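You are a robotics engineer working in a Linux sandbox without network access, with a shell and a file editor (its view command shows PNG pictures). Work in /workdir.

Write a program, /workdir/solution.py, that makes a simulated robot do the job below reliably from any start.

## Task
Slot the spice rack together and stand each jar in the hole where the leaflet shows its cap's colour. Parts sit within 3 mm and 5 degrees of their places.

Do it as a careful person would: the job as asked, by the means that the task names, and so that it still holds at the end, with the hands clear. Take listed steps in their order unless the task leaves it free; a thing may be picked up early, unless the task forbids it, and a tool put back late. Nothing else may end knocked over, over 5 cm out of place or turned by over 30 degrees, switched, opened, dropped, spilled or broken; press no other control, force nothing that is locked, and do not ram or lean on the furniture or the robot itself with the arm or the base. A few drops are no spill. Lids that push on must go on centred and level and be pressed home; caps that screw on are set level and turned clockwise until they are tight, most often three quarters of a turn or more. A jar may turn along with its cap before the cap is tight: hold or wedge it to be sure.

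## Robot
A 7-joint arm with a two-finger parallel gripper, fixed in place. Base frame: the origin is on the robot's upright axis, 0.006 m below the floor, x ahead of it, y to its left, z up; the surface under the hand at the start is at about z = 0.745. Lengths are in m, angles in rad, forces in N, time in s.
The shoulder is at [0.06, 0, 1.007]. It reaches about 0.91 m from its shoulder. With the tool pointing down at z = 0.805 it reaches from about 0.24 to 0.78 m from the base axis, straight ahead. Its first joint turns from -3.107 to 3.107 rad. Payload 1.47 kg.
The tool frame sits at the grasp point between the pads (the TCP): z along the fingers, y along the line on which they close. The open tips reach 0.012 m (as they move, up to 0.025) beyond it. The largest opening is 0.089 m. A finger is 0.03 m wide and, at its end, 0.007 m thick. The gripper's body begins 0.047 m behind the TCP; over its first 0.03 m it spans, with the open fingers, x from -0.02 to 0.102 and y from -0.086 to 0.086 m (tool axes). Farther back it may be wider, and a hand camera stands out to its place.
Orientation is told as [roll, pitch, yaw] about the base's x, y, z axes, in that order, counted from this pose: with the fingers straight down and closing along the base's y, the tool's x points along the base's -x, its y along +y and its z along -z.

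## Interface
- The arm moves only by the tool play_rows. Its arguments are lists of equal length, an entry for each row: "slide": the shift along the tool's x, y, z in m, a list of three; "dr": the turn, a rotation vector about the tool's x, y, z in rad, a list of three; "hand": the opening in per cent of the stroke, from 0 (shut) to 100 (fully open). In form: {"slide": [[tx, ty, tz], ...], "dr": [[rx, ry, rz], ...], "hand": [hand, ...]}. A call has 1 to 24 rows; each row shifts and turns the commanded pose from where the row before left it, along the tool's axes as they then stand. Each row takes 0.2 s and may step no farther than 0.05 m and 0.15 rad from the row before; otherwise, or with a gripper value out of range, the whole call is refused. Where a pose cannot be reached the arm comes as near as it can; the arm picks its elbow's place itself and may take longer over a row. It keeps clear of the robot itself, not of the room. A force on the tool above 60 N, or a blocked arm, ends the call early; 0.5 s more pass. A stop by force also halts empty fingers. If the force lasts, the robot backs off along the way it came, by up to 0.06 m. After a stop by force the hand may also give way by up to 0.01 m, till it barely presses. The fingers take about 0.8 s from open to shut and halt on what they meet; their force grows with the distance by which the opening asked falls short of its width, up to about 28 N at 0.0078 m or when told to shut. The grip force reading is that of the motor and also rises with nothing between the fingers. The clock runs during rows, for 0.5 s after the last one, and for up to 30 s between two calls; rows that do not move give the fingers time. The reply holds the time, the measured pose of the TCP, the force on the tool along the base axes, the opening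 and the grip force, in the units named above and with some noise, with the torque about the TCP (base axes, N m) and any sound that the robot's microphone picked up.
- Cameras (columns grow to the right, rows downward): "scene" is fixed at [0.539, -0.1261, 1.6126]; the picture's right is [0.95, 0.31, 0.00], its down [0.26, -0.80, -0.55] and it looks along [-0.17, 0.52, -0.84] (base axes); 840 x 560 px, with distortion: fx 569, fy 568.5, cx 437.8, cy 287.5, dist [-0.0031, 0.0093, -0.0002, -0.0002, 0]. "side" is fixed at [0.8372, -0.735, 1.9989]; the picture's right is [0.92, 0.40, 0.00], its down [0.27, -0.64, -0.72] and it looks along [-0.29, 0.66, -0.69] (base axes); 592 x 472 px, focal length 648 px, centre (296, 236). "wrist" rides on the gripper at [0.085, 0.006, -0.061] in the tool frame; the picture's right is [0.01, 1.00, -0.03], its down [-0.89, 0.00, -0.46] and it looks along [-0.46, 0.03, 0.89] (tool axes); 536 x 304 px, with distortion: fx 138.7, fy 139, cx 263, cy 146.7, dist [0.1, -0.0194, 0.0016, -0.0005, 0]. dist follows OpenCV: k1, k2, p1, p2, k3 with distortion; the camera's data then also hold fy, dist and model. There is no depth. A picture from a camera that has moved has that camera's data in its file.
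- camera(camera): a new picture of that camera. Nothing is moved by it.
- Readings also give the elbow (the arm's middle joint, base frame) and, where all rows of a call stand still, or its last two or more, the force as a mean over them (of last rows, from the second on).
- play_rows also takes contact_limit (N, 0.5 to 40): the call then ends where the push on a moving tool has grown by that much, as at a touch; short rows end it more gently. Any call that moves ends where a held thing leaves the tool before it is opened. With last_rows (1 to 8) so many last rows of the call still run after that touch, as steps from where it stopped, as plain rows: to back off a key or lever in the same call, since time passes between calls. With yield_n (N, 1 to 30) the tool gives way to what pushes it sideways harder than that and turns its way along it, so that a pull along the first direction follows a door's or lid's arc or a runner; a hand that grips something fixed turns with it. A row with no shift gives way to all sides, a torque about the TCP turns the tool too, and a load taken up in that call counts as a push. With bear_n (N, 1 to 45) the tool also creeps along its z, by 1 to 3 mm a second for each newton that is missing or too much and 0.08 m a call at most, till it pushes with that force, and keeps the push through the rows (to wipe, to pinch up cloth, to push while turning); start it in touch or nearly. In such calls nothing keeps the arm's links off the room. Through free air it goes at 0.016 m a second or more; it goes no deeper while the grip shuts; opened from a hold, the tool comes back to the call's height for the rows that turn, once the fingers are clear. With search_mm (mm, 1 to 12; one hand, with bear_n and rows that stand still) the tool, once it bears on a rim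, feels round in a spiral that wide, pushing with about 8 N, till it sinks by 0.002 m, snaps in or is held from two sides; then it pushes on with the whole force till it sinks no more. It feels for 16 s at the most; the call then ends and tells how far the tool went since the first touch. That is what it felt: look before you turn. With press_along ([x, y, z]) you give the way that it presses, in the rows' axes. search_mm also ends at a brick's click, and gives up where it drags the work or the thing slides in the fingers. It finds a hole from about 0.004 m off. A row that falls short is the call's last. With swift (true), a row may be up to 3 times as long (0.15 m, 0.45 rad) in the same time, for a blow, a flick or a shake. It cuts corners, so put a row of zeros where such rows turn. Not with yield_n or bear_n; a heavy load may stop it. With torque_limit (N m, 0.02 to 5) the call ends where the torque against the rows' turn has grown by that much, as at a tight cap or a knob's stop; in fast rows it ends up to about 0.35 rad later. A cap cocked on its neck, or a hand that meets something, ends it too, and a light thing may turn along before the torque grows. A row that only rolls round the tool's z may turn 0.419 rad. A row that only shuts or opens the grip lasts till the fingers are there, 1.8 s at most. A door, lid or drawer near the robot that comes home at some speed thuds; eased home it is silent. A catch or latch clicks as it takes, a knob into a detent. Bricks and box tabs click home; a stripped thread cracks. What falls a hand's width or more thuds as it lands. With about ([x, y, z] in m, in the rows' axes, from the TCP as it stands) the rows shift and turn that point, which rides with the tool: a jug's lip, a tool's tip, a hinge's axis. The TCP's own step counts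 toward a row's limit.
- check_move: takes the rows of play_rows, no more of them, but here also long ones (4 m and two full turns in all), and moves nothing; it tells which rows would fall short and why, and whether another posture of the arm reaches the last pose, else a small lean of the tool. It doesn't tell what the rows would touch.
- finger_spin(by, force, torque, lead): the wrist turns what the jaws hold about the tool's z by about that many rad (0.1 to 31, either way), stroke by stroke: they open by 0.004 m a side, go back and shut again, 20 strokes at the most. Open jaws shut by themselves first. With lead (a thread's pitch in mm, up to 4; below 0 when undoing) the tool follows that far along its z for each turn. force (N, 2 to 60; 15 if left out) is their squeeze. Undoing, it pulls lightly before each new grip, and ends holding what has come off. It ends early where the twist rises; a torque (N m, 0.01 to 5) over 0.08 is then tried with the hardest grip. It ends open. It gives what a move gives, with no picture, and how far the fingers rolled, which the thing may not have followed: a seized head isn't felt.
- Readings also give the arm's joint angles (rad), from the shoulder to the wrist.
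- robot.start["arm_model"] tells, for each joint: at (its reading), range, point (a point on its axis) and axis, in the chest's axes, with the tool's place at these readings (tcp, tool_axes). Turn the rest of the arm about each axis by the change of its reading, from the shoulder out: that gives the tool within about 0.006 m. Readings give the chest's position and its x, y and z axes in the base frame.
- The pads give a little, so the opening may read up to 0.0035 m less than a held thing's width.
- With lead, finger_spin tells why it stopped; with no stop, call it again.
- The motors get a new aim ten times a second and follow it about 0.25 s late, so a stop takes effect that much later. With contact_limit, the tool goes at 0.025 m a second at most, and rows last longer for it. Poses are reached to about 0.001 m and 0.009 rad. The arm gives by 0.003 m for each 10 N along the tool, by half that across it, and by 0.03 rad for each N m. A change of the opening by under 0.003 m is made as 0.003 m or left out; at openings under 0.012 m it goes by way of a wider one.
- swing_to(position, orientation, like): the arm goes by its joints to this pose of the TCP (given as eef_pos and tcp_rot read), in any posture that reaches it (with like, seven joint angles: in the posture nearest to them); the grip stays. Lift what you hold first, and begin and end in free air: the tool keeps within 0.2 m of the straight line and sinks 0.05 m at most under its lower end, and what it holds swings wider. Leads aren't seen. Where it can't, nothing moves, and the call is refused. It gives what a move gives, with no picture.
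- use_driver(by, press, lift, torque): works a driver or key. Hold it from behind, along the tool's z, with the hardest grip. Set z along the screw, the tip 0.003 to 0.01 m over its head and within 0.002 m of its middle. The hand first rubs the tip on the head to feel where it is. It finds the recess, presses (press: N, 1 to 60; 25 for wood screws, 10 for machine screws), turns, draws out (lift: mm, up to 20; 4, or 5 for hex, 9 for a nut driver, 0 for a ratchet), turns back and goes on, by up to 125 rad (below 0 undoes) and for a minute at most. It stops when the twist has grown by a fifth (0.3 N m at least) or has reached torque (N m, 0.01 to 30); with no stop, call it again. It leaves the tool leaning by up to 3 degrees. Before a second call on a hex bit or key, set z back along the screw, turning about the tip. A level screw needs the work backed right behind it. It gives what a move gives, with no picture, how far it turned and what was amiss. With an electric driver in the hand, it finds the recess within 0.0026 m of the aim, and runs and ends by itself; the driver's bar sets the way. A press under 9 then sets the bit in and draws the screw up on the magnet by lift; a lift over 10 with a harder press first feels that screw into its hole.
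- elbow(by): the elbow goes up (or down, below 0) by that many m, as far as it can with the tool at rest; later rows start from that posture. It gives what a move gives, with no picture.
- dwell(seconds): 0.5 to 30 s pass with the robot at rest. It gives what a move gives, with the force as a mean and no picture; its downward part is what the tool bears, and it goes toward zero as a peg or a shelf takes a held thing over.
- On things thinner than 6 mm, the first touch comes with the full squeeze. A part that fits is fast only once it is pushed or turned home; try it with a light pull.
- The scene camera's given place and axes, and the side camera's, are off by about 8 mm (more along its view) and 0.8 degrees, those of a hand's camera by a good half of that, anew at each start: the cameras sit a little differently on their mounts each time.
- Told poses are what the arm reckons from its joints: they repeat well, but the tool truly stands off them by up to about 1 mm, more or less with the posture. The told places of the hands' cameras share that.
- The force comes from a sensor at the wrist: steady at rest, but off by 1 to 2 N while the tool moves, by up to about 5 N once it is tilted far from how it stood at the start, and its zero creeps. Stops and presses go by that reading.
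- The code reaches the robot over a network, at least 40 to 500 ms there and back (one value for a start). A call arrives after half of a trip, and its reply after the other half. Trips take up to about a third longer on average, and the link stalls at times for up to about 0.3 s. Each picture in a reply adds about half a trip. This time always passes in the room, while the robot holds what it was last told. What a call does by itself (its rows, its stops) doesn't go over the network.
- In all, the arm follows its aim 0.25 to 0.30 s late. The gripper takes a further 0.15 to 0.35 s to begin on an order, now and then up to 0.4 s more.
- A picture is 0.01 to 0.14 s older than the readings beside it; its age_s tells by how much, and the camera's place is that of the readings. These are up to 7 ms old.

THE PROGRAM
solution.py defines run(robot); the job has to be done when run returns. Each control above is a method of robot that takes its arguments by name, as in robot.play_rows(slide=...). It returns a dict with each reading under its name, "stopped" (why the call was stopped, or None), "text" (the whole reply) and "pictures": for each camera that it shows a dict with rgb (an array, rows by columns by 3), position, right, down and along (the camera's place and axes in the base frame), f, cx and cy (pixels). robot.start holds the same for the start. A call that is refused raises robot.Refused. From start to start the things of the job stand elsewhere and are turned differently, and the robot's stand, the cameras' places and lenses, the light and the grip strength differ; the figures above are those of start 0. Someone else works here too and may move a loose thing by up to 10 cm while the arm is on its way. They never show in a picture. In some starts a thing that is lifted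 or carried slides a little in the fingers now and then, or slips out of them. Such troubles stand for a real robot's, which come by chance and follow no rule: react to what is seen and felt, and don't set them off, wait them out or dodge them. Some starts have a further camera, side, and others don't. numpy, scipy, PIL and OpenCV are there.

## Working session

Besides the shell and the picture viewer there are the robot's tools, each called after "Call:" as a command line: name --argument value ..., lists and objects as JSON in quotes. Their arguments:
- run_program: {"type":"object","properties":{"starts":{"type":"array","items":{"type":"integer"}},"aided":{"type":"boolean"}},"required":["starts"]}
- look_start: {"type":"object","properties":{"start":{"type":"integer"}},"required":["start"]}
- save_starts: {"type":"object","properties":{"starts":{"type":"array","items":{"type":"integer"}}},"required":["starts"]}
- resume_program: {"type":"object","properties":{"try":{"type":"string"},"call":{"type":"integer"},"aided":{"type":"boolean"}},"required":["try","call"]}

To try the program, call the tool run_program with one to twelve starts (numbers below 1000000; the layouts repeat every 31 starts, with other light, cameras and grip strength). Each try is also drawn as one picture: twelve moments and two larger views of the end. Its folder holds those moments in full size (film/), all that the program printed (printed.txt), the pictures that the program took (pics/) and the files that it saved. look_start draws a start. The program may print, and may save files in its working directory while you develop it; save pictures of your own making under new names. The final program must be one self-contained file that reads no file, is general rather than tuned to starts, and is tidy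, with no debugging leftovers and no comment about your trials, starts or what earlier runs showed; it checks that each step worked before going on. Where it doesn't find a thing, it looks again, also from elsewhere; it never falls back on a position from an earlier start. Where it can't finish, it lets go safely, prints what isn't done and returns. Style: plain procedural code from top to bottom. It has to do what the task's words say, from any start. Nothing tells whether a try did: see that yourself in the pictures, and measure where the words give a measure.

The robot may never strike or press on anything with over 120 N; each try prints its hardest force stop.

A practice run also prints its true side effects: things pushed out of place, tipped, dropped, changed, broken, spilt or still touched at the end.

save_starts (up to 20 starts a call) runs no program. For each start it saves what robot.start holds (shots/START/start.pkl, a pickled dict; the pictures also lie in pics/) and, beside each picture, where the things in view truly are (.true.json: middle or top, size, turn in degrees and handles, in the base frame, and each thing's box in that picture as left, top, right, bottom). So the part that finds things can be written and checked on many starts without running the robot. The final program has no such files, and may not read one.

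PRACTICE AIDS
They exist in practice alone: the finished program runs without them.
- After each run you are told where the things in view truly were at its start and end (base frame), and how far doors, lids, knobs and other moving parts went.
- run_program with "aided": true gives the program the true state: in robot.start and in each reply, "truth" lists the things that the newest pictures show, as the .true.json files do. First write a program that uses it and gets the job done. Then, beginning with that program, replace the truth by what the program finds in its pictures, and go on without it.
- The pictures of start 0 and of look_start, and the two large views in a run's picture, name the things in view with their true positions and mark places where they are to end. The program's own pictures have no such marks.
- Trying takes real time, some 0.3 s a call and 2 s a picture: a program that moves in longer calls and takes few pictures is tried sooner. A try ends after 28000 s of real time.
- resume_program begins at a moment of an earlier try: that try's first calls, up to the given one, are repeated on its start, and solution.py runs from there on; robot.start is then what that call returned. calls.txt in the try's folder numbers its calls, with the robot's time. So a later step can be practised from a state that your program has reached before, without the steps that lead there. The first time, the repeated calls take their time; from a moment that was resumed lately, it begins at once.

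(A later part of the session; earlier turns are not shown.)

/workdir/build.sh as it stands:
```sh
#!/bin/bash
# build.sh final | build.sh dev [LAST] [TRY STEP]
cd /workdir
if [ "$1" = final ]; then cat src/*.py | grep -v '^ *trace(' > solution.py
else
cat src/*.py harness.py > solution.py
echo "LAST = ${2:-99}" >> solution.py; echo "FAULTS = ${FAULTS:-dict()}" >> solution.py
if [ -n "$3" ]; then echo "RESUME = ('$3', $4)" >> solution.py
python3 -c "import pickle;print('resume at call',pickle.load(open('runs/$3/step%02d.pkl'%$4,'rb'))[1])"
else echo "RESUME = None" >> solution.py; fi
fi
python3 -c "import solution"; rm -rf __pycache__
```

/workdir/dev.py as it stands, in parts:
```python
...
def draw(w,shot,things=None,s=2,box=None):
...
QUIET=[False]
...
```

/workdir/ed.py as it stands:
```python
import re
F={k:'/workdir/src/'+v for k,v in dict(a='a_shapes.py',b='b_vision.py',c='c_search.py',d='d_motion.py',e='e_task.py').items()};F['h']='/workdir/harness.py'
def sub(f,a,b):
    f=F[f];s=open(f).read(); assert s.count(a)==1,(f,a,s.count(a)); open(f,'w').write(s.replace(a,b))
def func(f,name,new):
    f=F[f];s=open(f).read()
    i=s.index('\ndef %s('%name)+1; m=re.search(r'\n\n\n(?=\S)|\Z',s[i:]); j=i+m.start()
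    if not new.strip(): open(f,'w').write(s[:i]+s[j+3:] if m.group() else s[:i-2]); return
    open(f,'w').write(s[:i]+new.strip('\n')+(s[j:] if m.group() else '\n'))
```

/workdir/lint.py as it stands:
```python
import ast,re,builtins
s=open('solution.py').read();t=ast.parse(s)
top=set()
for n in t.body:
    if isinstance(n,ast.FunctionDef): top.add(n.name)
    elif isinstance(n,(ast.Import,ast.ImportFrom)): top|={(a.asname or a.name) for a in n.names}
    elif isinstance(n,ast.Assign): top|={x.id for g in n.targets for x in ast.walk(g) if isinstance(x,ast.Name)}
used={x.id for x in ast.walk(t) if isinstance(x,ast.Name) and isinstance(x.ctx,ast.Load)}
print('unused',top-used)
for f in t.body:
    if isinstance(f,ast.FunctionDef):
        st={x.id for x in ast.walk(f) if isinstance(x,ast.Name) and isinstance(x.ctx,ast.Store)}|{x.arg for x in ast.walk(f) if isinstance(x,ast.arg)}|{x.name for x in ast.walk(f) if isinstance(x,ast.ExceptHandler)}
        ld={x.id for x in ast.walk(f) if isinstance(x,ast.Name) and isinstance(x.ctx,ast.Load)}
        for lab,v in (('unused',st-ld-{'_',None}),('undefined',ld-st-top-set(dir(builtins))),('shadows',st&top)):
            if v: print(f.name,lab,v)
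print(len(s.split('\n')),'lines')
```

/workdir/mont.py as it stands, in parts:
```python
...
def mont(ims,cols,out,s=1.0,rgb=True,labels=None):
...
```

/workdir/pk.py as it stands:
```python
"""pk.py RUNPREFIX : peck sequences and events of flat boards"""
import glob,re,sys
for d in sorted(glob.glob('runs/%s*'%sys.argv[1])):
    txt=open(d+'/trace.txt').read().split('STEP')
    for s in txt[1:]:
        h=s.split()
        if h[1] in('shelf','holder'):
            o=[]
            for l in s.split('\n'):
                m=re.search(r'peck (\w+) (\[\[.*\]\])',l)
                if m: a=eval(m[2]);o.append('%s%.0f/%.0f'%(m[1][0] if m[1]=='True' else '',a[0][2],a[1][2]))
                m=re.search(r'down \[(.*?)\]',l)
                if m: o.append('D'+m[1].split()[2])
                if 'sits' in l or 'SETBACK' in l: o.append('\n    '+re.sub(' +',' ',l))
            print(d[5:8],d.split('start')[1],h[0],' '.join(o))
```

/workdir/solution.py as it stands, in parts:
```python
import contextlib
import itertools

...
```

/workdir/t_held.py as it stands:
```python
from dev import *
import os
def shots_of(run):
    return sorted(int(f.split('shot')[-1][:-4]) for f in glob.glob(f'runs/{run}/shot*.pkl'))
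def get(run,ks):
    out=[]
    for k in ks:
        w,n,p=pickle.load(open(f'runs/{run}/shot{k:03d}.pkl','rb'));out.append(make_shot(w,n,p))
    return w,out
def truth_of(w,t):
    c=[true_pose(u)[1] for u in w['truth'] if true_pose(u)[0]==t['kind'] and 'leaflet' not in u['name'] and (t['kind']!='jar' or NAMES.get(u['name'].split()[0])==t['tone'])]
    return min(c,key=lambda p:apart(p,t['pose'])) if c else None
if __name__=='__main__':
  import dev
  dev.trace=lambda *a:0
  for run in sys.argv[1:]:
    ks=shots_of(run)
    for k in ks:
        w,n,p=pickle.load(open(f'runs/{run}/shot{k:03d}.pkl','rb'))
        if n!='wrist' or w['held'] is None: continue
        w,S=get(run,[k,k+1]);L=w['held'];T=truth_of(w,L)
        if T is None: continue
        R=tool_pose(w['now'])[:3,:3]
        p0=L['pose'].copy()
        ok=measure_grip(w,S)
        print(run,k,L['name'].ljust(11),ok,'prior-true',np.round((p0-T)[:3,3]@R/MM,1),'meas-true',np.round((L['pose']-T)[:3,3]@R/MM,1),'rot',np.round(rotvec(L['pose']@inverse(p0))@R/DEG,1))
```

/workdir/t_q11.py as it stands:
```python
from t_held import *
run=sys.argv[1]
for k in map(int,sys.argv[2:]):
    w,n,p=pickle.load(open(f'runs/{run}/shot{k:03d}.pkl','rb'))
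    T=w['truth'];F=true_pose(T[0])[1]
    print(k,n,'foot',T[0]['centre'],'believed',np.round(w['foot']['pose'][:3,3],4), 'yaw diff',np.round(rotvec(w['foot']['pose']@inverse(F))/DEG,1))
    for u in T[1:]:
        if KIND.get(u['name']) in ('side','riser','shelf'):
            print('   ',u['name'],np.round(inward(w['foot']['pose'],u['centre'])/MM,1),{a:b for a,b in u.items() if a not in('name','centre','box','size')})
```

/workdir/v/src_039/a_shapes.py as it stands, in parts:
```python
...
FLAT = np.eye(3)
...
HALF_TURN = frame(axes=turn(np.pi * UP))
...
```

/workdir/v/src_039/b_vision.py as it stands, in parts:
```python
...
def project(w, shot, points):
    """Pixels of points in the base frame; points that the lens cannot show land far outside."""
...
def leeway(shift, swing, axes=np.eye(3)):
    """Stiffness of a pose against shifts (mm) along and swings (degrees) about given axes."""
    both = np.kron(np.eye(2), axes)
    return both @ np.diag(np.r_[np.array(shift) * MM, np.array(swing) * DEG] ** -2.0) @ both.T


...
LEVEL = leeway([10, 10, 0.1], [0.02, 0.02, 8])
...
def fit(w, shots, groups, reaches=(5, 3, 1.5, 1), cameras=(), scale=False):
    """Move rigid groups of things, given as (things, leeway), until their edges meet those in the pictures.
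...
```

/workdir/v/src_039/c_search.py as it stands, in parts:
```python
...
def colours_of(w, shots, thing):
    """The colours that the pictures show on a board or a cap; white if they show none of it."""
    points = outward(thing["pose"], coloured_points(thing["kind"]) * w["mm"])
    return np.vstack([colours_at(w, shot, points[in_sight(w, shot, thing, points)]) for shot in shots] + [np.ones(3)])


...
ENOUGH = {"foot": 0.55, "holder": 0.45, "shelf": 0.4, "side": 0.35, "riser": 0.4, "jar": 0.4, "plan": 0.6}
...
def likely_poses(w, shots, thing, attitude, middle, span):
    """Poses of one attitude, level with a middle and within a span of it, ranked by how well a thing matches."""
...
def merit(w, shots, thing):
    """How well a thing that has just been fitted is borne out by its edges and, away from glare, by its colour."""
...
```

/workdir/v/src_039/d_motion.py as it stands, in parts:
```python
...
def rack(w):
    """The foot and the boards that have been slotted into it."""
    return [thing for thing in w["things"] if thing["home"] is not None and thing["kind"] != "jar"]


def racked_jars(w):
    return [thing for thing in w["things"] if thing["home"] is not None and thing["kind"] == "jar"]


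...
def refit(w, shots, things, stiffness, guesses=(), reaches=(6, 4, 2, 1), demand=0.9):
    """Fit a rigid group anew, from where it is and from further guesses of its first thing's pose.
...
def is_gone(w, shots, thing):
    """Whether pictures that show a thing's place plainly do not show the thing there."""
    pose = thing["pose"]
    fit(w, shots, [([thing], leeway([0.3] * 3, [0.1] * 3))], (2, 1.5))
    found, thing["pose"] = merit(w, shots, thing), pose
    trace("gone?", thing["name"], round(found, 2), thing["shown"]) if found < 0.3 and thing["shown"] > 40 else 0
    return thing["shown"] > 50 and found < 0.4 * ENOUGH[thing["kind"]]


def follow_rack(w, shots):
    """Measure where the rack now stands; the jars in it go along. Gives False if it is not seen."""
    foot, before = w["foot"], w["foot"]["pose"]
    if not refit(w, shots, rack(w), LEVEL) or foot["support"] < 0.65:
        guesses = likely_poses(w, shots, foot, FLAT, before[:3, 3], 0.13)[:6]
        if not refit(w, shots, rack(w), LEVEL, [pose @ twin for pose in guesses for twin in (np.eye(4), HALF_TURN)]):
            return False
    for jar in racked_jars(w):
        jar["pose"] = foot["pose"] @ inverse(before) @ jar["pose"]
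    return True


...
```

```bash
cd /workdir && grep "refit foot" runs/039_start127/trace.txt | sed 's/  */ /g' | awk -F'[][]' '$2>380' | cut -c1-120 | uniq | head -16; python3 pk.py 039_start134 | cut -c1-250 | head -2; awk '/STEP 4/{n=1} /STEP 5/{n=0} n' runs/039_start134/trace.txt | sed 's/  */ /g' | grep -B1 -A1 "refit foot\|gripped" | cut -c1-130;  awk '/STEP 9/{n=1} /STEP 10/{n=0} n' runs/039_start138/trace.txt | sed 's/  */ /g' | grep brown | cut -c1-140 | head -9
```

```text
[388] refit foot 1.29 [286, 60, 70, 13, 477, 321, 189] [ 0. -0.2 0.1] [-0. -0. -0.1]
[395] refit foot 1.29 [293, 60, 85, 22, 520, 393, 261] [ 0. -0.2 0. ] [-0. -0. 0.]
[406] refit foot 1.36 [221, 29, 97, 14, 455, 255, 87] [ 0. -0.1 0. ] [0. 0. 0.1]
[413] refit foot 1.27 [221, 29, 97, 14, 423, 258, 99] [ 0.1 0.2 -0. ] [ 0. 0. -0.]
[426] refit foot 0.81 [111, 0, 41, 10, 159, 112, 54] [-0.1 0.1 0. ] [-0. 0. -0.2]
[429] refit foot 0.82 [179, 4, 56, 18, 215, 128, 93] [ 0.1 -0.2 0. ] [-0. 0. -0.1]
[432] refit foot 0.76 [118, 0, 53, 15, 187, 114, 82] [0. 0. 0.] [-0. -0. -0.1]
[435] refit foot 0.78 [116, 0, 52, 14, 175, 113, 81] [ 0.1 -0. 0. ] [-0. -0. -0.1]
[454] refit foot 1.28 [743, 244, 93, 37, 833, 837, 489] [-0.2 -0.1 0.1] [-0. -0. -0.]
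[466] refit foot 1.29 [348, 4, 114, 23, 340, 157, 78] [0.1 0.1 0. ] [-0. -0. -0.]
[473] refit foot 1.16 [348, 5, 114, 24, 328, 247, 176] [ 0.2 -0.1 0. ] [ 0. -0. -0.]
[484] refit foot 1.21 [356, 66, 129, 11, 591, 568, 186] [0. 0.3 0. ] [-0. 0. 0.1]
039 134 4 45/54 45/53 45/53 45/53 46/53 46/54 T41/50 40/45 40/45 39/45 T40/42 T25/36 25/29 24/29 24/30 24/30 24/30 24/30 25/30 25/30 25/30 T25/27 D1.5 
    [216] sits shelf [-0.8 0.8 -0.1] [ 0.1 -0.1 -0. ]
[112] refit shelf 2.01 [334] [ 0.1 -0.2 -0. ] [ 0. 0. -0.]
[116] gripped 0.0543 0.0544 [0.0, -0.1, 0.4] [-0.04, -0.01, 0.0]
[120] refit shelf 1.94 [201] [ 2.2 0. -0.1] [0. 0. 0.2]
[120] refit foot 1.87 [284, 86, 142, 137] [ 0.4 0.2 -0. ] [ 0. -0. 0.]
[122] peck False [[-0.2, 0.5, 45.4], [-0.4, 1.9, 54.2]] [0.1, 0.0, -0.8] [0.02, 0.02, -0.01]
--
[209] down [0.5 0.6 1.5] [-0.3, -0.1, 0.0] [0.05, 0.03, 0.02]
[216] refit foot 1.67 [628, 265, 238, 18] [-0.6 0.2 -0. ] [-0. 0. -0.]
[216] refit shelf 1.07 [520] [ 1.4 0.2 -1.6] [-0. -0.4 0.1]
[248] STEP 9 brown jar real 935 cpu 101 sim 470 [1.342, 0.391, -0.269, 1.58, 0.086, 1.194, -1.264]
[248] plan brown jar direct rank 0 gap 12.0 there 11.6 slack 0.02 take [ 0.29 0.39 0.81 0.04 -0. -0. ] leave [ 1.04 0.56 0.88 1.29 0. -0. ]
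[252] refit brown jar 1.7 [93] [-1. -0.3 0. ] [-0. 0. 0.]
[255] gone? brown jar 0.13 77
[255] SETBACK the brown jar is not between the fingers
[267] refit brown jar 1.88 [261] [-0.6 -0.5 -0.4] [0. 0. 0.]
[267] plan brown jar direct rank 1 gap 12.0 there 11.6 slack 0.02 take [ 0.29 0.39 0.83 0.04 0. -0. ] leave [ 1.04 0.56 0.9 1.29 0. -0. ]
[271] refit brown jar 1.73 [96] [0.4 0.4 0. ] [ 0. -0. -0.]
[280] refit brown jar 1.51 [85] [ 1.2 -0.1 0.9] [-0.1 -0.7 0. ]
```

```bash
cd /workdir && python3 - <<'E'
from t_held import *
QUIET[0]=True
run='039_start127';w,S=get(run,[425,426]);ims=[]
for s in S:
    c=project(w,s,w['foot']['pose'][:3,3][None])[0].astype(int)
    x=np.clip(c[0]-130,0,s['image'].shape[1]-260);y=np.clip(c[1]-100,0,s['image'].shape[0]-200)
    ims.append(draw(w,s,rack(w),2,(x,y,x+260,y+200)))
fit(w,S,[(rack(w),LEVEL)]);print([(t['kind'],t['shown'],round(t['support'],2),round(merit(w,S,t)/ENOUGH[t['kind']],2)) for t in rack(w)])
w,S=get('039_start138',[254,255]);t=[t for t in w['things'] if t['name']=='brown jar'][0]
ims.append(draw(w,S[0],[t],2,(140,60,400,260)))
fit(w,S,[([t],leeway([0.3]*3,[0.1]*3))],(2,1.5));print(t['shown'],t['support'],merit(w,S,t),np.median(colours_of(w,S,t),0),len(colours_of(w,S,t)))
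mont(ims,3,'v/a.png')
E
grep -h "gone?" runs/03[689]*/trace.txt runs/02[234]*/trace.txt | awk '{print $(NF-1), $3, $NF}' | sort | head -12 | tr '\n' ';'
```

```text
[('foot', 111, np.float64(0.54), np.float64(0.67)), ('side', 0, 0.0, np.float32(0.0)), ('side', 41, np.float64(0.41), np.float64(1.03)), ('riser', 10, np.float64(0.19), np.float64(0.4)), ('holder', 159, np.float64(0.47), np.float64(0.82)), ('holder', 112, np.float64(0.55), np.float64(1.13)), ('shelf', 54, np.float64(0.2), np.float64(0.32))]
77 0.7722402208565194 0.13499798826732556 [0.541 0.593 0.532] 49
0.13 brown 77;
```

View /workdir/v/a.png

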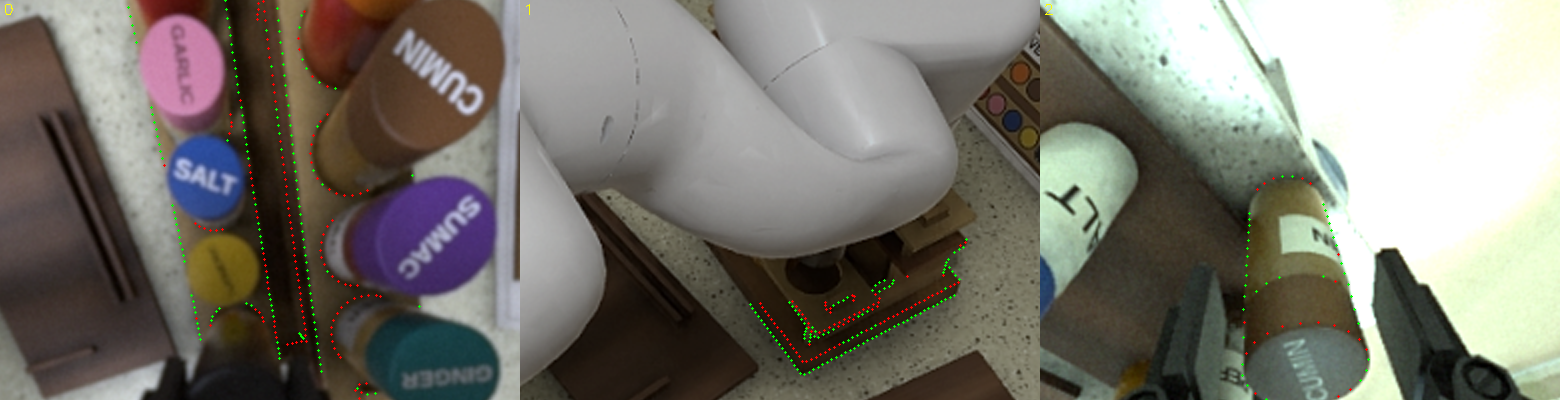

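```bash
cd /workdir && cat > /tmp/e.py <<'E'
import sys; sys.path.insert(0,'/workdir')
from ed import *
sub('d','''    return thing["shown"] > 50 and found < 0.4 * ENOUGH[thing["kind"]]''','''    return thing["shown"] > 50 and thing["support"] < 0.6 and found < 0.4 * ENOUGH[thing["kind"]]''')
sub('d','''        guesses = likely_poses(w, shots, foot, FLAT, before[:3, 3], 0.13)[:6]
        if not refit(w, shots, rack(w), LEVEL, [pose @ twin for pose in guesses for twin in (np.eye(4), HALF_TURN)]):
''','''        poses = likely_poses(w, shots, foot, FLAT, before[:3, 3], 0.13)[:6]
        guesses = [pose @ twin for pose in poses for twin in (np.eye(4), HALF_TURN)]
        if not refit(w, shots, rack(w), LEVEL, guesses, demand=0.9 - 0.025 * len(racked_jars(w))):  # jars shade it
''')
E
python3 /tmp/e.py; awk '/STEP 4/{n=1} /STEP 5/{n=0} n' runs/039_start134/trace.txt | sed 's/  */ /g' | grep peck | sed 's/peck //; s/, / /g' | cut -c1-100; python3 t_q11.py 039_start134 119 216 | cut -c1-110
```

```text
[122] False [[-0.2 0.5 45.4] [-0.4 1.9 54.2]] [0.1 0.0 -0.8] [0.02 0.02 -0.01]
[126] False [[-0.1 0.3 45.0] [-0.3 1.7 53.3]] [-0.4 -0.1 -0.1] [0.1 0.02 0.01]
[130] False [[-0.1 -0.2 45.0] [-0.2 0.7 52.8]] [0.1 0.0 0.0] [0.1 0.06 -0.01]
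[134] False [[-0.6 0.8 44.8] [-0.8 2.2 53.1]] [-0.1 -0.3 -0.3] [0.09 0.02 0.01]
[138] False [[-0.4 -0.8 45.7] [-0.5 0.6 53.0]] [-0.3 0.2 -0.5] [0.01 0.01 0.01]
[142] False [[0.5 -0.1 45.9] [0.4 1.3 54.5]] [0.0 -0.5 -0.5] [0.09 0.02 0.0]
[146] True [[-0.7 0.6 41.3] [-0.9 2.0 49.9]] [0.0 0.4 -0.8] [-0.04 0.0 0.0]
[150] False [[-0.4 0.1 40.2] [-0.4 1.0 45.3]] [0.1 0.2 -0.5] [0.0 0.02 0.0]
[154] False [[0.6 0.2 39.5] [0.6 0.9 45.1]] [-0.2 0.0 -0.6] [-0.04 -0.05 -0.01]
[158] False [[0.7 0.1 39.4] [0.6 0.7 45.0]] [0.0 -0.1 0.0] [-0.05 -0.02 0.0]
[162] True [[-0.3 0.8 40.0] [-0.3 0.7 42.2]] [0.1 -0.1 -0.4] [0.03 0.01 0.0]
[166] True [[-0.1 0.9 25.4] [-0.3 1.5 35.7]] [-0.2 0.4 -0.3] [-0.05 -0.02 0.0]
[170] False [[1.4 0.7 25.0] [1.3 0.8 29.4]] [-0.4 0.2 0.0] [-0.1 -0.1 -0.01]
[174] False [[0.1 1.3 24.1] [0.0 1.4 29.0]] [-0.2 -0.1 -0.2] [-0.05 -0.02 0.0]
[178] False [[0.9 1.1 24.5] [0.9 0.8 30.5]] [-0.1 -0.1 -0.4] [-0.03 0.0 -0.05]
[182] False [[0.6 1.6 24.5] [0.5 1.7 30.5]] [-0.1 -0.2 -0.7] [-0.02 -0.02 0.02]
[186] False [[-0.6 1.3 24.2] [-0.6 1.0 30.2]] [-0.4 -0.2 -0.3] [-0.01 -0.08 -0.01]
[190] False [[0.3 1.6 24.5] [0.2 1.3 30.3]] [-0.1 -0.3 -0.3] [-0.01 -0.03 -0.02]
[194] False [[-0.7 1.6 24.6] [-0.8 1.2 29.6]] [-0.5 -0.3 -0.5] [0.0 -0.09 0.01]
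[198] False [[0.5 1.9 25.3] [0.5 0.8 29.7]] [-0.3 -0.1 -0.9] [-0.01 0.0 0.01]
[202] False [[0.8 1.6 24.6] [0.7 2.0 30.0]] [0.0 0.0 -0.4] [0.02 -0.01 0.0]
[206] True [[-1.1 1.4 24.6] [-1.2 0.8 27.3]] [-0.1 0.1 -0.8] [0.0 0.0 -0.01]
119 wrist foot [0.415, 0.426, 0.758] believed [0.415 0.426 0.758] yaw diff [ 0. -0. -0.]
    stepped side [122.9   0.3  51.2] {'yaw': -50.0, 'tilt': 0, 'foot_top_z': [0.755, 0.863]}
    stepped side [-123.5    0.6   51.3] {'yaw': -50.0, 'tilt': 0, 'foot_top_z': [0.755, 0.863]}
    riser board [-0.6 16.4 28.2] {'yaw': 130.0, 'tilt': 0, 'foot_top_z': [0.755, 0.817]}
    step shelf [ -0.9  36.3 138.2] {'yaw': -50.0, 'tilt': 0, 'foot_top_z': [0.893, 0.9]}
216 scene foot [0.415, 0.426, 0.758] believed [0.415 0.426 0.758] yaw diff [ 0. -0. -0.]
    stepped side [121.7   0.7  51.2] {'yaw': -50.0, 'tilt': 0, 'foot_top_z': [0.755, 0.863]}
    stepped side [-123.8    0.4   51.3] {'yaw': -50.0, 'tilt': 0, 'foot_top_z': [0.755, 0.863]}
    riser board [-1.  16.2 28.3] {'yaw': 130.0, 'tilt': 0, 'foot_top_z': [0.755, 0.817]}
    step shelf [-0.  37.6 63.2] {'yaw': -50.0, 'tilt': 0, 'foot_top_z': [0.818, 0.824]}
```

```bash
cd /workdir && cat > /tmp/e.py <<'E'
import sys; sys.path.insert(0,'/workdir')
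from ed import *
sub('a','''import contextlib
''','''"""Slot the spice rack together and stand each jar in the hole where the leaflet shows its cap's colour.

The parts are found by fitting their outlines to pictures from the hand's camera and the fixed one. Each part is
gripped, measured in the fingers, felt into its place with a light touch, and checked there before the next.
"""

import contextlib
''')
E
python3 /tmp/e.py; ./build.sh final; python3 lint.py; awk 'length>120' solution.py; grep -n "trace\|open(\|pickle\|truth\|TODO\|debug" solution.py; cp -r src v/src_040; cp solution.py v/final_040.py; md5sum solution.py
```

```text
unused {'run'}
1848 lines
775:def in_the_open(w, place):
789:    poses = [pose for pose in poses if in_the_open(w, pose[:3, 3]) and not overlaps(w, thing, pose)][:count]
9dd090945355a20ac3ad493fbc800710  solution.py
```

Call:
run_program --starts '[12,22,23,24,25,26,27,28,29,30]'

```text
start 12: the simulator could not run this start; take another

start 22: the program ran to its end; ended at 780 s after 400 calls; force stops 0; side effects: none; picture: runs/040_start22/film.png
truly, at the start (base frame, m): spice rack foot middle [0.339, 0.47, 0.754], turned -42.0 degrees; stepped side middle [0.082, 0.492, 0.806], turned 131.0 degrees; jar holder middle [0.046, 0.648, 0.764], turned 36.0 degrees; stepped side middle [0.194, 0.589, 0.806], turned 131.0 degrees; jar holder middle [0.496, 0.254, 0.764], turned 35.0 degrees; riser board middle [0.441, 0.299, 0.784], turned -132.0 degrees; step shelf middle [0.098, 0.587, 0.764], turned 41.0 degrees; basil jar middle [0.279, 0.369, 0.795], turned -161.0 degrees; chilli jar middle [0.389, 0.104, 0.788], turned -145.0 degrees; cumin jar middle [0.442, 0.536, 0.788], turned -144.0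 degrees; sumac jar middle [0.532, 0.501, 0.788], turned -102.0 degrees; ginger jar middle [0.3, 0.253, 0.795], turned 175.0 degrees; paprika jar middle [0.166, 0.358, 0.795], turned 47.0 degrees; garlic jar middle [0.209, 0.306, 0.795], turned 115.0 degrees; salt jar middle [0.253, 0.272, 0.795], turned 146.0 degrees; turmeric jar middle [0.344, 0.306, 0.795], turned 34.0 degrees
truly, at the end (base frame, m): spice rack foot middle [0.341, 0.472, 0.754], turned -42.0 degrees; stepped side middle [0.431, 0.392, 0.804], turned -42.0 degrees; jar holder middle [0.318, 0.447, 0.794], turned 138.0 degrees; stepped side middle [0.252, 0.553, 0.804], turned -42.0 degrees; jar holder middle [0.365, 0.5, 0.845], turned 138.0 degrees; riser board middle [0.351, 0.484, 0.782], turned -42.0 degrees; step shelf middle [0.365, 0.499, 0.816], turned -42.0 degrees; basil jar middle [0.298, 0.559, 0.86], turned -95.0 degrees; chilli jar middle [0.331, 0.53, 0.86], turned -18.0 degrees; cumin jar middle [0.365, 0.499, 0.86], turned -68.0 degrees; sumac jar middle [0.398, 0.47, 0.86], turned -6.0 degrees; ginger jar middle [0.432, 0.44, 0.86], turned -51.0 degrees; paprika jar middle [0.251, 0.506, 0.805], turned 154.0 degrees; garlic jar middle [0.285, 0.477, 0.805], turned 112.0 degrees; salt jar middle [0.318, 0.448, 0.805], turned -149.0 degrees; turmeric jar middle [0.351, 0.418, 0.805], turned 99.0 degrees
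The rack is built and each jar stands in its hole.

start 23: the program ran to its end; ended at 888 s after 482 calls; force stops 0; side effects: none; picture: runs/040_start23/film.png
truly, at the start (base frame, m): spice rack foot middle [0.527, 0.122, 0.751], turned -87.0 degrees; stepped side middle [0.334, 0.324, 0.806], turned 90.0 degrees; jar holder middle [0.415, 0.476, 0.762], turned 3.0 degrees; stepped side middle [0.492, 0.325, 0.806], turned 90.0 degrees; jar holder middle [0.414, 0.389, 0.762], turned -179.0 degrees; riser board middle [0.496, -0.062, 0.782], turned 179.0 degrees; step shelf middle [0.492, -0.134, 0.762], turned -180.0 degrees; basil jar middle [0.333, 0.127, 0.794], turned 127.0 degrees; chilli jar middle [0.371, -0.211, 0.786], turned -115.0 degrees; cumin jar middle [0.388, 0.117, 0.794], turned 124.0 degrees; garlic jar middle [0.396, 0.009, 0.794], turned -91.0 degrees; ginger jar middle [0.335, 0.046, 0.794], turned 94.0 degrees; paprika jar middle [0.694, 0.149, 0.786], turned -7.0 degrees; turmeric jar middle [0.381, 0.219, 0.794], turned 7.0 degrees; salt jar middle [0.335, 0.185, 0.794], turned -6.0 degrees; sumac jar middle [0.298, -0.09, 0.786], turned 10.0 degrees
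truly, at the end (base frame, m): spice rack foot middle [0.528, 0.122, 0.751], turned -87.0 degrees; stepped side middle [0.535, -0.007, 0.804], turned -87.0 degrees; jar holder middle [0.491, 0.121, 0.793], turned 93.0 degrees; stepped side middle [0.522, 0.251, 0.804], turned -87.0 degrees; jar holder middle [0.567, 0.124, 0.848], turned -87.0 degrees; riser board middle [0.545, 0.123, 0.78], turned -87.0 degrees; step shelf middle [0.567, 0.124, 0.816], turned -87.0 degrees; basil jar middle [0.562, 0.22, 0.864], turned -160.0 degrees; chilli jar middle [0.565, 0.173, 0.864], turned 1.0 degrees; cumin jar middle [0.568, 0.124, 0.864], turned -171.0 degrees; garlic jar middle [0.57, 0.078, 0.864], turned -5.0 degrees; ginger jar middle [0.574, 0.029, 0.864], turned 170.0 degrees; paprika jar middle [0.488, 0.216, 0.805], turned 120.0 degrees; turmeric jar middle [0.49, 0.169, 0.805], turned 42.0 degrees; salt jar middle [0.491, 0.121, 0.805], turned 29.0 degrees; sumac jar middle [0.494, 0.074, 0.805], turned 87.0 degrees
The rack is built and each jar stands in its hole.

start 24: the program ran to its end; ended at 895 s after 458 calls; force stops 0; side effects: none; picture: runs/040_start24/film.png
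truly, at the start (base frame, m): spice rack foot middle [0.441, 0.364, 0.75], turned -34.0 degrees; stepped side middle [0.187, 0.401, 0.802], turned 130.0 degrees; jar holder middle [0.265, 0.226, 0.76], turned 123.0 degrees; stepped side middle [0.301, 0.497, 0.802], turned 130.0 degrees; jar holder middle [0.206, 0.493, 0.76], turned 39.0 degrees; riser board middle [0.312, 0.274, 0.779], turned 133.0 degrees; step shelf middle [0.15, 0.557, 0.76], turned 36.0 degrees; basil jar middle [0.388, 0.059, 0.791], turned -166.0 degrees; chilli jar middle [0.497, 0.052, 0.791], turned 38.0 degrees; cumin jar middle [0.584, 0.395, 0.783], turned 162.0 degrees; sumac jar middle [0.484, 0.142, 0.791], turned -22.0 degrees; ginger jar middle [0.573, 0.135, 0.791], turned -71.0 degrees; paprika jar middle [0.705, 0.214, 0.783], turned 5.0 degrees; garlic jar middle [0.543, 0.073, 0.791], turned -61.0 degrees; salt jar middle [0.605, 0.211, 0.791], turned -70.0 degrees; turmeric jar middle [0.455, -0.002, 0.791], turned 75.0 degrees
truly, at the end (base frame, m): spice rack foot middle [0.442, 0.366, 0.75], turned -34.0 degrees; stepped side middle [0.342, 0.434, 0.8], turned -34.0 degrees; jar holder middle [0.462, 0.396, 0.841], turned -34.0 degrees; stepped side middle [0.542, 0.299, 0.8], turned -34.0 degrees; jar holder middle [0.422, 0.337, 0.789], turned -34.0 degrees; riser board middle [0.451, 0.378, 0.777], turned 146.0 degrees; step shelf middle [0.462, 0.396, 0.811], turned -34.0 degrees; basil jar middle [0.389, 0.447, 0.856], turned 179.0 degrees; chilli jar middle [0.426, 0.421, 0.856], turned -1.0 degrees; cumin jar middle [0.462, 0.396, 0.856], turned 94.0 degrees; sumac jar middle [0.498, 0.373, 0.856], turned -71.0 degrees; ginger jar middle [0.534, 0.347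, 0.856], turned 92.0 degrees; paprika jar middle [0.348, 0.386, 0.801], turned -108.0 degrees; garlic jar middle [0.385, 0.362, 0.801], turned -69.0 degrees; salt jar middle [0.422, 0.338, 0.801], turned 24.0 degrees; turmeric jar middle [0.458, 0.314, 0.801], turned -168.0 degrees
Setback: the teal jar has slipped out of the fingers.
The rack is built and each jar stands in its hole.

start 25: the program ran to its end; ended at 999 s after 437 calls; force stops 0; side effects: none; picture: runs/040_start25/film.png
truly, at the start (base frame, m): spice rack foot middle [0.517, 0.255, 0.75], turned -86.0 degrees; stepped side middle [0.327, 0.439, 0.805], turned 92.0 degrees; jar holder middle [0.301, 0.252, 0.761], turned 82.0 degrees; stepped side middle [0.486, 0.433, 0.805], turned 93.0 degrees; jar holder middle [0.406, 0.51, 0.761], turned 11.0 degrees; riser board middle [0.37, 0.254, 0.781], turned 89.0 degrees; step shelf middle [0.4, 0.594, 0.761], turned 10.0 degrees; salt jar middle [0.47, -0.019, 0.793], turned 83.0 degrees; chilli jar middle [0.282, -0.033, 0.785], turned 40.0 degrees; cumin jar middle [0.674, -0.023, 0.785], turned 158.0 degrees; pepper jar middle [0.573, -0.047, 0.793], turned -118.0 degrees; ginger jar middle [0.564, 0.017, 0.793], turned -16.0 degrees; paprika jar middle [0.672, 0.06, 0.785], turned -43.0 degrees; sumac jar middle [0.382, 0.06, 0.793], turned 97.0 degrees; basil jar middle [0.285, 0.067, 0.785], turned 94.0 degrees; garlic jar middle [0.433, 0.039, 0.793], turned 162.0 degrees
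truly, at the end (base frame, m): spice rack foot middle [0.517, 0.257, 0.75], turned -86.0 degrees; stepped side middle [0.527, 0.131, 0.803], turned -86.0 degrees; jar holder middle [0.556, 0.26, 0.846], turned 94.0 degrees; stepped side middle [0.508, 0.383, 0.803], turned -86.0 degrees; jar holder middle [0.481, 0.254, 0.792], turned 94.0 degrees; riser board middle [0.534, 0.259, 0.779], turned 94.0 degrees; step shelf middle [0.555, 0.26, 0.814], turned -86.0 degrees; salt jar middle [0.549, 0.354, 0.862], turned 124.0 degrees; chilli jar middle [0.552, 0.307, 0.862], turned 45.0 degrees; cumin jar middle [0.555, 0.26, 0.862], turned -115.0 degrees; pepper jar middle [0.559, 0.214, 0.862], turned 13.0 degrees; ginger jar middle [0.562, 0.167, 0.862], turned 70.0 degrees; paprika jar middle [0.474, 0.348, 0.804], turned 132.0 degrees; sumac jar middle [0.478, 0.301, 0.804], turned -175.0 degrees; basil jar middle [0.482, 0.255, 0.804], turned -126.0 degrees; garlic jar middle [0.485, 0.209, 0.804], turned -149.0 degrees
The rack is built and each jar stands in its hole.

start 26: the program ran to its end; ended at 837 s after 412 calls; force stops 0; side effects: none; picture: runs/040_start26/film.png
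truly, at the start (base frame, m): spice rack foot middle [0.37, 0.388, 0.741], turned -42.0 degrees; stepped side middle [0.163, 0.451, 0.791], turned 133.0 degrees; jar holder middle [0.121, 0.605, 0.75], turned -134.0 degrees; stepped side middle [0.269, 0.55, 0.791], turned 133.0 degrees; jar holder middle [0.239, 0.261, 0.75], turned 133.0 degrees; riser board middle [0.291, 0.307, 0.769], turned 135.0 degrees; step shelf middle [0.174, 0.545, 0.75], turned -138.0 degrees; salt jar middle [0.599, 0.226, 0.78], turned -110.0 degrees; chilli jar middle [0.451, 0.017, 0.773], turned 126.0 degrees; cumin jar middle [0.684, 0.36, 0.773], turned 178.0 degrees; pepper jar middle [0.527, 0.15, 0.78], turned 145.0 degrees; ginger jar middle [0.486, 0.21, 0.78], turned 43.0 degrees; paprika jar middle [0.542, 0.456, 0.773], turned 25.0 degrees; sumac jar middle [0.552, 0.302, 0.78], turned 2.0 degrees; basil jar middle [0.367, 0.053, 0.773], turned 12.0 degrees; garlic jar middle [0.475, 0.138, 0.78], turned -152.0 degrees
truly, at the end (base frame, m): spice rack foot middle [0.371, 0.388, 0.741], turned -42.0 degrees; stepped side middle [0.458, 0.31, 0.789], turned -42.0 degrees; jar holder middle [0.348, 0.363, 0.779], turned 138.0 degrees; stepped side middle [0.285, 0.468, 0.789], turned -42.0 degrees; jar holder middle [0.395, 0.414, 0.829], turned -42.0 degrees; riser board middle [0.381, 0.4, 0.767], turned 138.0 degrees; step shelf middle [0.395, 0.414, 0.8], turned 138.0 degrees; salt jar middle [0.331, 0.471, 0.844], turned -19.0 degrees; chilli jar middle [0.364, 0.443, 0.844], turned -98.0 degrees; cumin jar middle [0.396, 0.414, 0.844], turned -77.0 degrees; pepper jar middle [0.426, 0.384, 0.844], turned 88.0 degrees; ginger jar middle [0.459, 0.356, 0.844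], turned -20.0 degrees; paprika jar middle [0.283, 0.421, 0.79], turned 60.0 degrees; sumac jar middle [0.316, 0.392, 0.79], turned 84.0 degrees; basil jar middle [0.349, 0.364, 0.79], turned -8.0 degrees; garlic jar middle [0.379, 0.335, 0.79], turned -60.0 degrees
The rack is built and each jar stands in its hole.

start 27: the program ran to its end; ended at 1292 s after 529 calls; force stops 0; side effects: none; picture: runs/040_start27/film.png
truly, at the start (base frame, m): spice rack foot middle [0.488, 0.502, 0.749], turned -50.0 degrees; stepped side middle [0.282, 0.545, 0.798], turned 134.0 degrees; jar holder middle [0.237, 0.692, 0.759], turned -143.0 degrees; stepped side middle [0.383, 0.643, 0.798], turned 134.0 degrees; jar holder middle [0.37, 0.363, 0.759], turned 128.0 degrees; riser board middle [0.399, 0.406, 0.777], turned 123.0 degrees; step shelf middle [0.289, 0.631, 0.759], turned 42.0 degrees; basil jar middle [0.523, 0.204, 0.788], turned -56.0 degrees; chilli jar middle [0.691, 0.37, 0.788], turned 8.0 degrees; cumin jar middle [0.711, 0.508, 0.781], turned 131.0 degrees; sumac jar middle [0.704, 0.211, 0.781], turned 117.0 degrees; ginger jar middle [0.652, 0.278, 0.788], turned -125.0 degrees; paprika jar middle [0.589, 0.144, 0.788], turned 148.0 degrees; garlic jar middle [0.536, 0.237, 0.788], turned 30.0 degrees; salt jar middle [0.599, 0.282, 0.788], turned -18.0 degrees; turmeric jar middle [0.6, 0.194, 0.788], turned -60.0 degrees
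truly, at the end (base frame, m): spice rack foot middle [0.488, 0.502, 0.749], turned -50.0 degrees; stepped side middle [0.561, 0.414, 0.797], turned -50.0 degrees; jar holder middle [0.462, 0.481, 0.787], turned -50.0 degrees; stepped side middle [0.415, 0.591, 0.797], turned -50.0 degrees; jar holder middle [0.514, 0.524, 0.836], turned 130.0 degrees; riser board middle [0.499, 0.512, 0.775], turned 130.0 degrees; step shelf middle [0.514, 0.524, 0.807], turned -50.0 degrees; basil jar middle [0.46, 0.59, 0.85], turned -79.0 degrees; chilli jar middle [0.488, 0.556, 0.85], turned 114.0 degrees; cumin jar middle [0.515, 0.524, 0.85], turned -132.0 degrees; sumac jar middle [0.543, 0.492, 0.85], turned -128.0 degrees; ginger jar middle [0.568, 0.459, 0.85], turned 160.0 degrees; paprika jar middle [0.408, 0.548, 0.798], turned 162.0 degrees; garlic jar middle [0.436, 0.514, 0.798], turned 109.0 degrees; salt jar middle [0.463, 0.481, 0.798], turned 56.0 degrees; turmeric jar middle [0.489, 0.448, 0.798], turned 26.0 degrees
Setback: the holder is not where it was.
Setback: there is no way to take hold of the black jar.
Setback: there is no way to take hold of the black jar.
Setback: there is no way to take hold of the black jar.
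Setback: there is no way to take hold of the black jar.
Setback: there is no way to take hold of the black jar.
Setback: there is no way to take hold of the black jar.
Setback: there is no way to take hold of the black jar.
Setback: there is no way to take hold of the black jar.
Not done: black jar.

start 28: the program ran to its end; ended at 965 s after 441 calls; force stops 0; side effects: none; picture: runs/040_start28/film.png
truly, at the start (base frame, m): spice rack foot middle [0.257, 0.556, 0.756], turned -25.0 degrees; stepped side middle [0.014, 0.598, 0.804], turned 141.0 degrees; jar holder middle [-0.047, 0.734, 0.765], turned 44.0 degrees; stepped side middle [0.102, 0.706, 0.804], turned 141.0 degrees; jar holder middle [0.015, 0.689, 0.765], turned -131.0 degrees; riser board middle [0.143, 0.455, 0.783], turned 135.0 degrees; step shelf middle [0.098, 0.414, 0.765], turned -49.0 degrees; turmeric jar middle [0.39, 0.323, 0.794], turned 67.0 degrees; chilli jar middle [0.257, 0.221, 0.787], turned -5.0 degrees; cumin jar middle [0.36, 0.363, 0.794], turned 84.0 degrees; salt jar middle [0.261, 0.306, 0.794], turned -81.0 degrees; ginger jar middle [0.407, 0.401, 0.794], turned -36.0 degrees; paprika jar middle [0.552, 0.523, 0.787], turned -179.0 degrees; basil jar middle [0.375, 0.206, 0.787], turned -133.0 degrees; sumac jar middle [0.466, 0.441, 0.794], turned 56.0 degrees; garlic jar middle [0.331, 0.292, 0.794], turned -173.0 degrees
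truly, at the end (base frame, m): spice rack foot middle [0.253, 0.56, 0.756], turned -26.0 degrees; stepped side middle [0.355, 0.512, 0.803], turned -26.0 degrees; jar holder middle [-0.046, 0.734, 0.765], turned 44.0 degrees; stepped side middle [0.151, 0.609, 0.803], turned -26.0 degrees; jar holder middle [0.239, 0.53, 0.793], turned 155.0 degrees; riser board middle [0.259, 0.574, 0.781], turned 154.0 degrees; step shelf middle [0.268, 0.591, 0.813], turned -26.0 degrees; turmeric jar middle [0.39, 0.323, 0.794], turned 67.0 degrees; chilli jar middle [0.257, 0.221, 0.787], turned -5.0 degrees; cumin jar middle [0.36, 0.363, 0.794], turned 84.0 degrees; salt jar middle [0.261, 0.306, 0.794], turned -81.0 degrees; ginger jar middle [0.407, 0.401, 0.794], turned -36.0 degrees; paprika jar middle [0.552, 0.523, 0.787], turned -179.0 degrees; basil jar middle [0.375, 0.206, 0.787], turned -133.0 degrees; sumac jar middle [0.466, 0.441, 0.794], turned 56.0 degrees; garlic jar middle [0.331, 0.292, 0.794], turned -173.0 degrees
Setback: the riser does not go in.
Setback: there is no way to take hold of the holder.
Setback: there is no way to take hold of the holder.
Setback: there is no way to take hold of the holder.
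Setback: there is no way to take hold of the holder.
Setback: there is no way to take hold of the holder.
Setback: there is no way to take hold of the holder.
Setback: there is no way to take hold of the holder.
Setback: there is no way to take hold of the holder.
Not done: holder, yellow jar, orange jar, brown jar, blue jar, teal jar, red jar, green jar, purple jar, pink jar, black jar.

start 29: the program ran to its end; ended at 914 s after 448 calls; force stops 0; side effects: none; picture: runs/040_start29/film.png
truly, at the start (base frame, m): spice rack foot middle [0.406, 0.43, 0.747], turned -54.0 degrees; stepped side middle [0.206, 0.513, 0.797], turned 138.0 degrees; jar holder middle [0.251, 0.307, 0.756], turned -64.0 degrees; stepped side middle [0.303, 0.62, 0.797], turned 138.0 degrees; jar holder middle [0.208, 0.605, 0.756], turned -134.0 degrees; riser board middle [0.31, 0.345, 0.775], turned 127.0 degrees; step shelf middle [0.149, 0.657, 0.756], turned -138.0 degrees; pepper jar middle [0.764, 0.42, 0.779], turned -74.0 degrees; chilli jar middle [0.53, 0.291, 0.787], turned -80.0 degrees; cumin jar middle [0.423, 0.652, 0.779], turned 49.0 degrees; turmeric jar middle [0.47, 0.202, 0.787], turned 32.0 degrees; ginger jar middle [0.451, 0.129, 0.787], turned -121.0 degrees; paprika jar middle [0.587, 0.417, 0.779], turned 159.0 degrees; garlic jar middle [0.429, 0.081, 0.787], turned -180.0 degrees; salt jar middle [0.504, 0.167, 0.787], turned 136.0 degrees; basil jar middle [0.334, 0.157, 0.779], turned 132.0 degrees
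truly, at the end (base frame, m): spice rack foot middle [0.407, 0.431, 0.747], turned -54.0 degrees; stepped side middle [0.475, 0.336, 0.795], turned -54.0 degrees; jar holder middle [0.435, 0.451, 0.835], turned -54.0 degrees; stepped side middle [0.338, 0.525, 0.795], turned -54.0 degrees; jar holder middle [0.379, 0.41, 0.785], turned -54.0 degrees; riser board middle [0.419, 0.44, 0.773], turned 126.0 degrees; step shelf middle [0.434, 0.451, 0.806], turned -54.0 degrees; pepper jar middle [0.384, 0.521, 0.849], turned -104.0 degrees; chilli jar middle [0.409, 0.485, 0.849], turned 56.0 degrees; cumin jar middle [0.435, 0.451, 0.849], turned 120.0 degrees; turmeric jar middle [0.461, 0.416, 0.849], turned -177.0 degrees; ginger jar middle [0.485, 0.381, 0.849], turned -41.0 degrees; paprika jar middle [0.329, 0.481, 0.796], turned -170.0 degrees; garlic jar middle [0.354, 0.446, 0.796], turned -96.0 degrees; salt jar middle [0.379, 0.411, 0.796], turned -149.0 degrees; basil jar middle [0.405, 0.377, 0.796], turned -159.0 degrees
The rack is built and each jar stands in its hole.

start 30: the program ran to its end; ended at 933 s after 490 calls; force stops 0; side effects: none; picture: runs/040_start30/film.png
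truly, at the start (base frame, m): spice rack foot middle [0.391, 0.573, 0.752], turned -34.0 degrees; stepped side middle [0.184, 0.569, 0.803], turned 147.0 degrees; jar holder middle [0.281, 0.394, 0.762], turned 140.0 degrees; stepped side middle [0.263, 0.69, 0.803], turned 147.0 degrees; jar holder middle [0.172, 0.66, 0.762], turned -127.0 degrees; riser board middle [0.315, 0.448, 0.781], turned 145.0 degrees; step shelf middle [0.104, 0.703, 0.762], turned 59.0 degrees; salt jar middle [0.507, 0.357, 0.792], turned 54.0 degrees; chilli jar middle [0.497, 0.189, 0.792], turned 80.0 degrees; cumin jar middle [0.458, 0.314, 0.792], turned 78.0 degrees; pepper jar middle [0.533, 0.646, 0.784], turned -102.0 degrees; ginger jar middle [0.556, 0.326, 0.792], turned 35.0 degrees; paprika jar middle [0.698, 0.358, 0.784], turned 36.0 degrees; sumac jar middle [0.544, 0.451, 0.792], turned 78.0 degrees; basil jar middle [0.68, 0.54, 0.784], turned -52.0 degrees; garlic jar middle [0.521, 0.275, 0.792], turned 150.0 degrees
truly, at the end (base frame, m): spice rack foot middle [0.395, 0.577, 0.752], turned -34.0 degrees; stepped side middle [0.493, 0.511, 0.801], turned -34.0 degrees; jar holder middle [0.415, 0.605, 0.841], turned 146.0 degrees; stepped side middle [0.298, 0.643, 0.801], turned -34.0 degrees; jar holder middle [0.376, 0.549, 0.791], turned 146.0 degrees; riser board middle [0.404, 0.59, 0.779], turned 146.0 degrees; step shelf middle [0.414, 0.606, 0.812], turned -34.0 degrees; salt jar middle [0.344, 0.655, 0.856], turned -147.0 degrees; chilli jar middle [0.38, 0.63, 0.856], turned -164.0 degrees; cumin jar middle [0.415, 0.605, 0.856], turned 171.0 degrees; pepper jar middle [0.45, 0.582, 0.856], turned -28.0 degrees; ginger jar middle [0.486, 0.557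, 0.856], turned 167.0 degrees; paprika jar middle [0.303, 0.597, 0.802], turned 70.0 degrees; sumac jar middle [0.34, 0.572, 0.802], turned 149.0 degrees; basil jar middle [0.376, 0.549, 0.802], turned 51.0 degrees; garlic jar middle [0.412, 0.525, 0.802], turned -120.0 degrees
Setback: the teal jar has slipped out of the fingers.
The rack is built and each jar stands in its hole.
```

```bash
cd /workdir && ls && wc -l src/*.py && ls runs | tail -12
```

```text
ba.py
build.sh
cal0.pkl
cal1.0.pkl
cal2.2.pkl
crop.py
dev.py
ed.py
ev.sh
exp
harness.py
lint.py
meas.py
mont.py
o1.txt
pick_shots.py
pics
pk.py
runs
shots
show.py
solution.py
src
start0
summ.py
t_a.py
t_b.py
t_bias.py
t_cal.py
t_dim.py
t_dims.py
t_fallen.py
t_grip.py
t_grip2.py
t_held.py
t_leaf.py
t_lean.py
t_lean2.py
t_lean3.py
t_moved.py
t_pecks.py
t_pk2.py
t_plan.py
t_q.py
t_q1.py
t_q10.py
t_q11.py
t_q2.py
t_q3.py
t_q4.py
t_q5.py
t_q6.py
t_q7.py
t_q8.py
t_q9.py
t_search.py
t_sim.py
t_sits.py
t_sits2.py
t_slips.py
t_survey.py
t_swing.py
t_view.py
t_x.py
v
  289 src/a_shapes.py
  296 src/b_vision.py
  300 src/c_search.py
  362 src/d_motion.py
  619 src/e_task.py
 1866 total
039_start141
039_start142
039_start145
040_start22
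040_start23
040_start24
040_start25
040_start26
040_start27
040_start28
040_start29
040_start30
```

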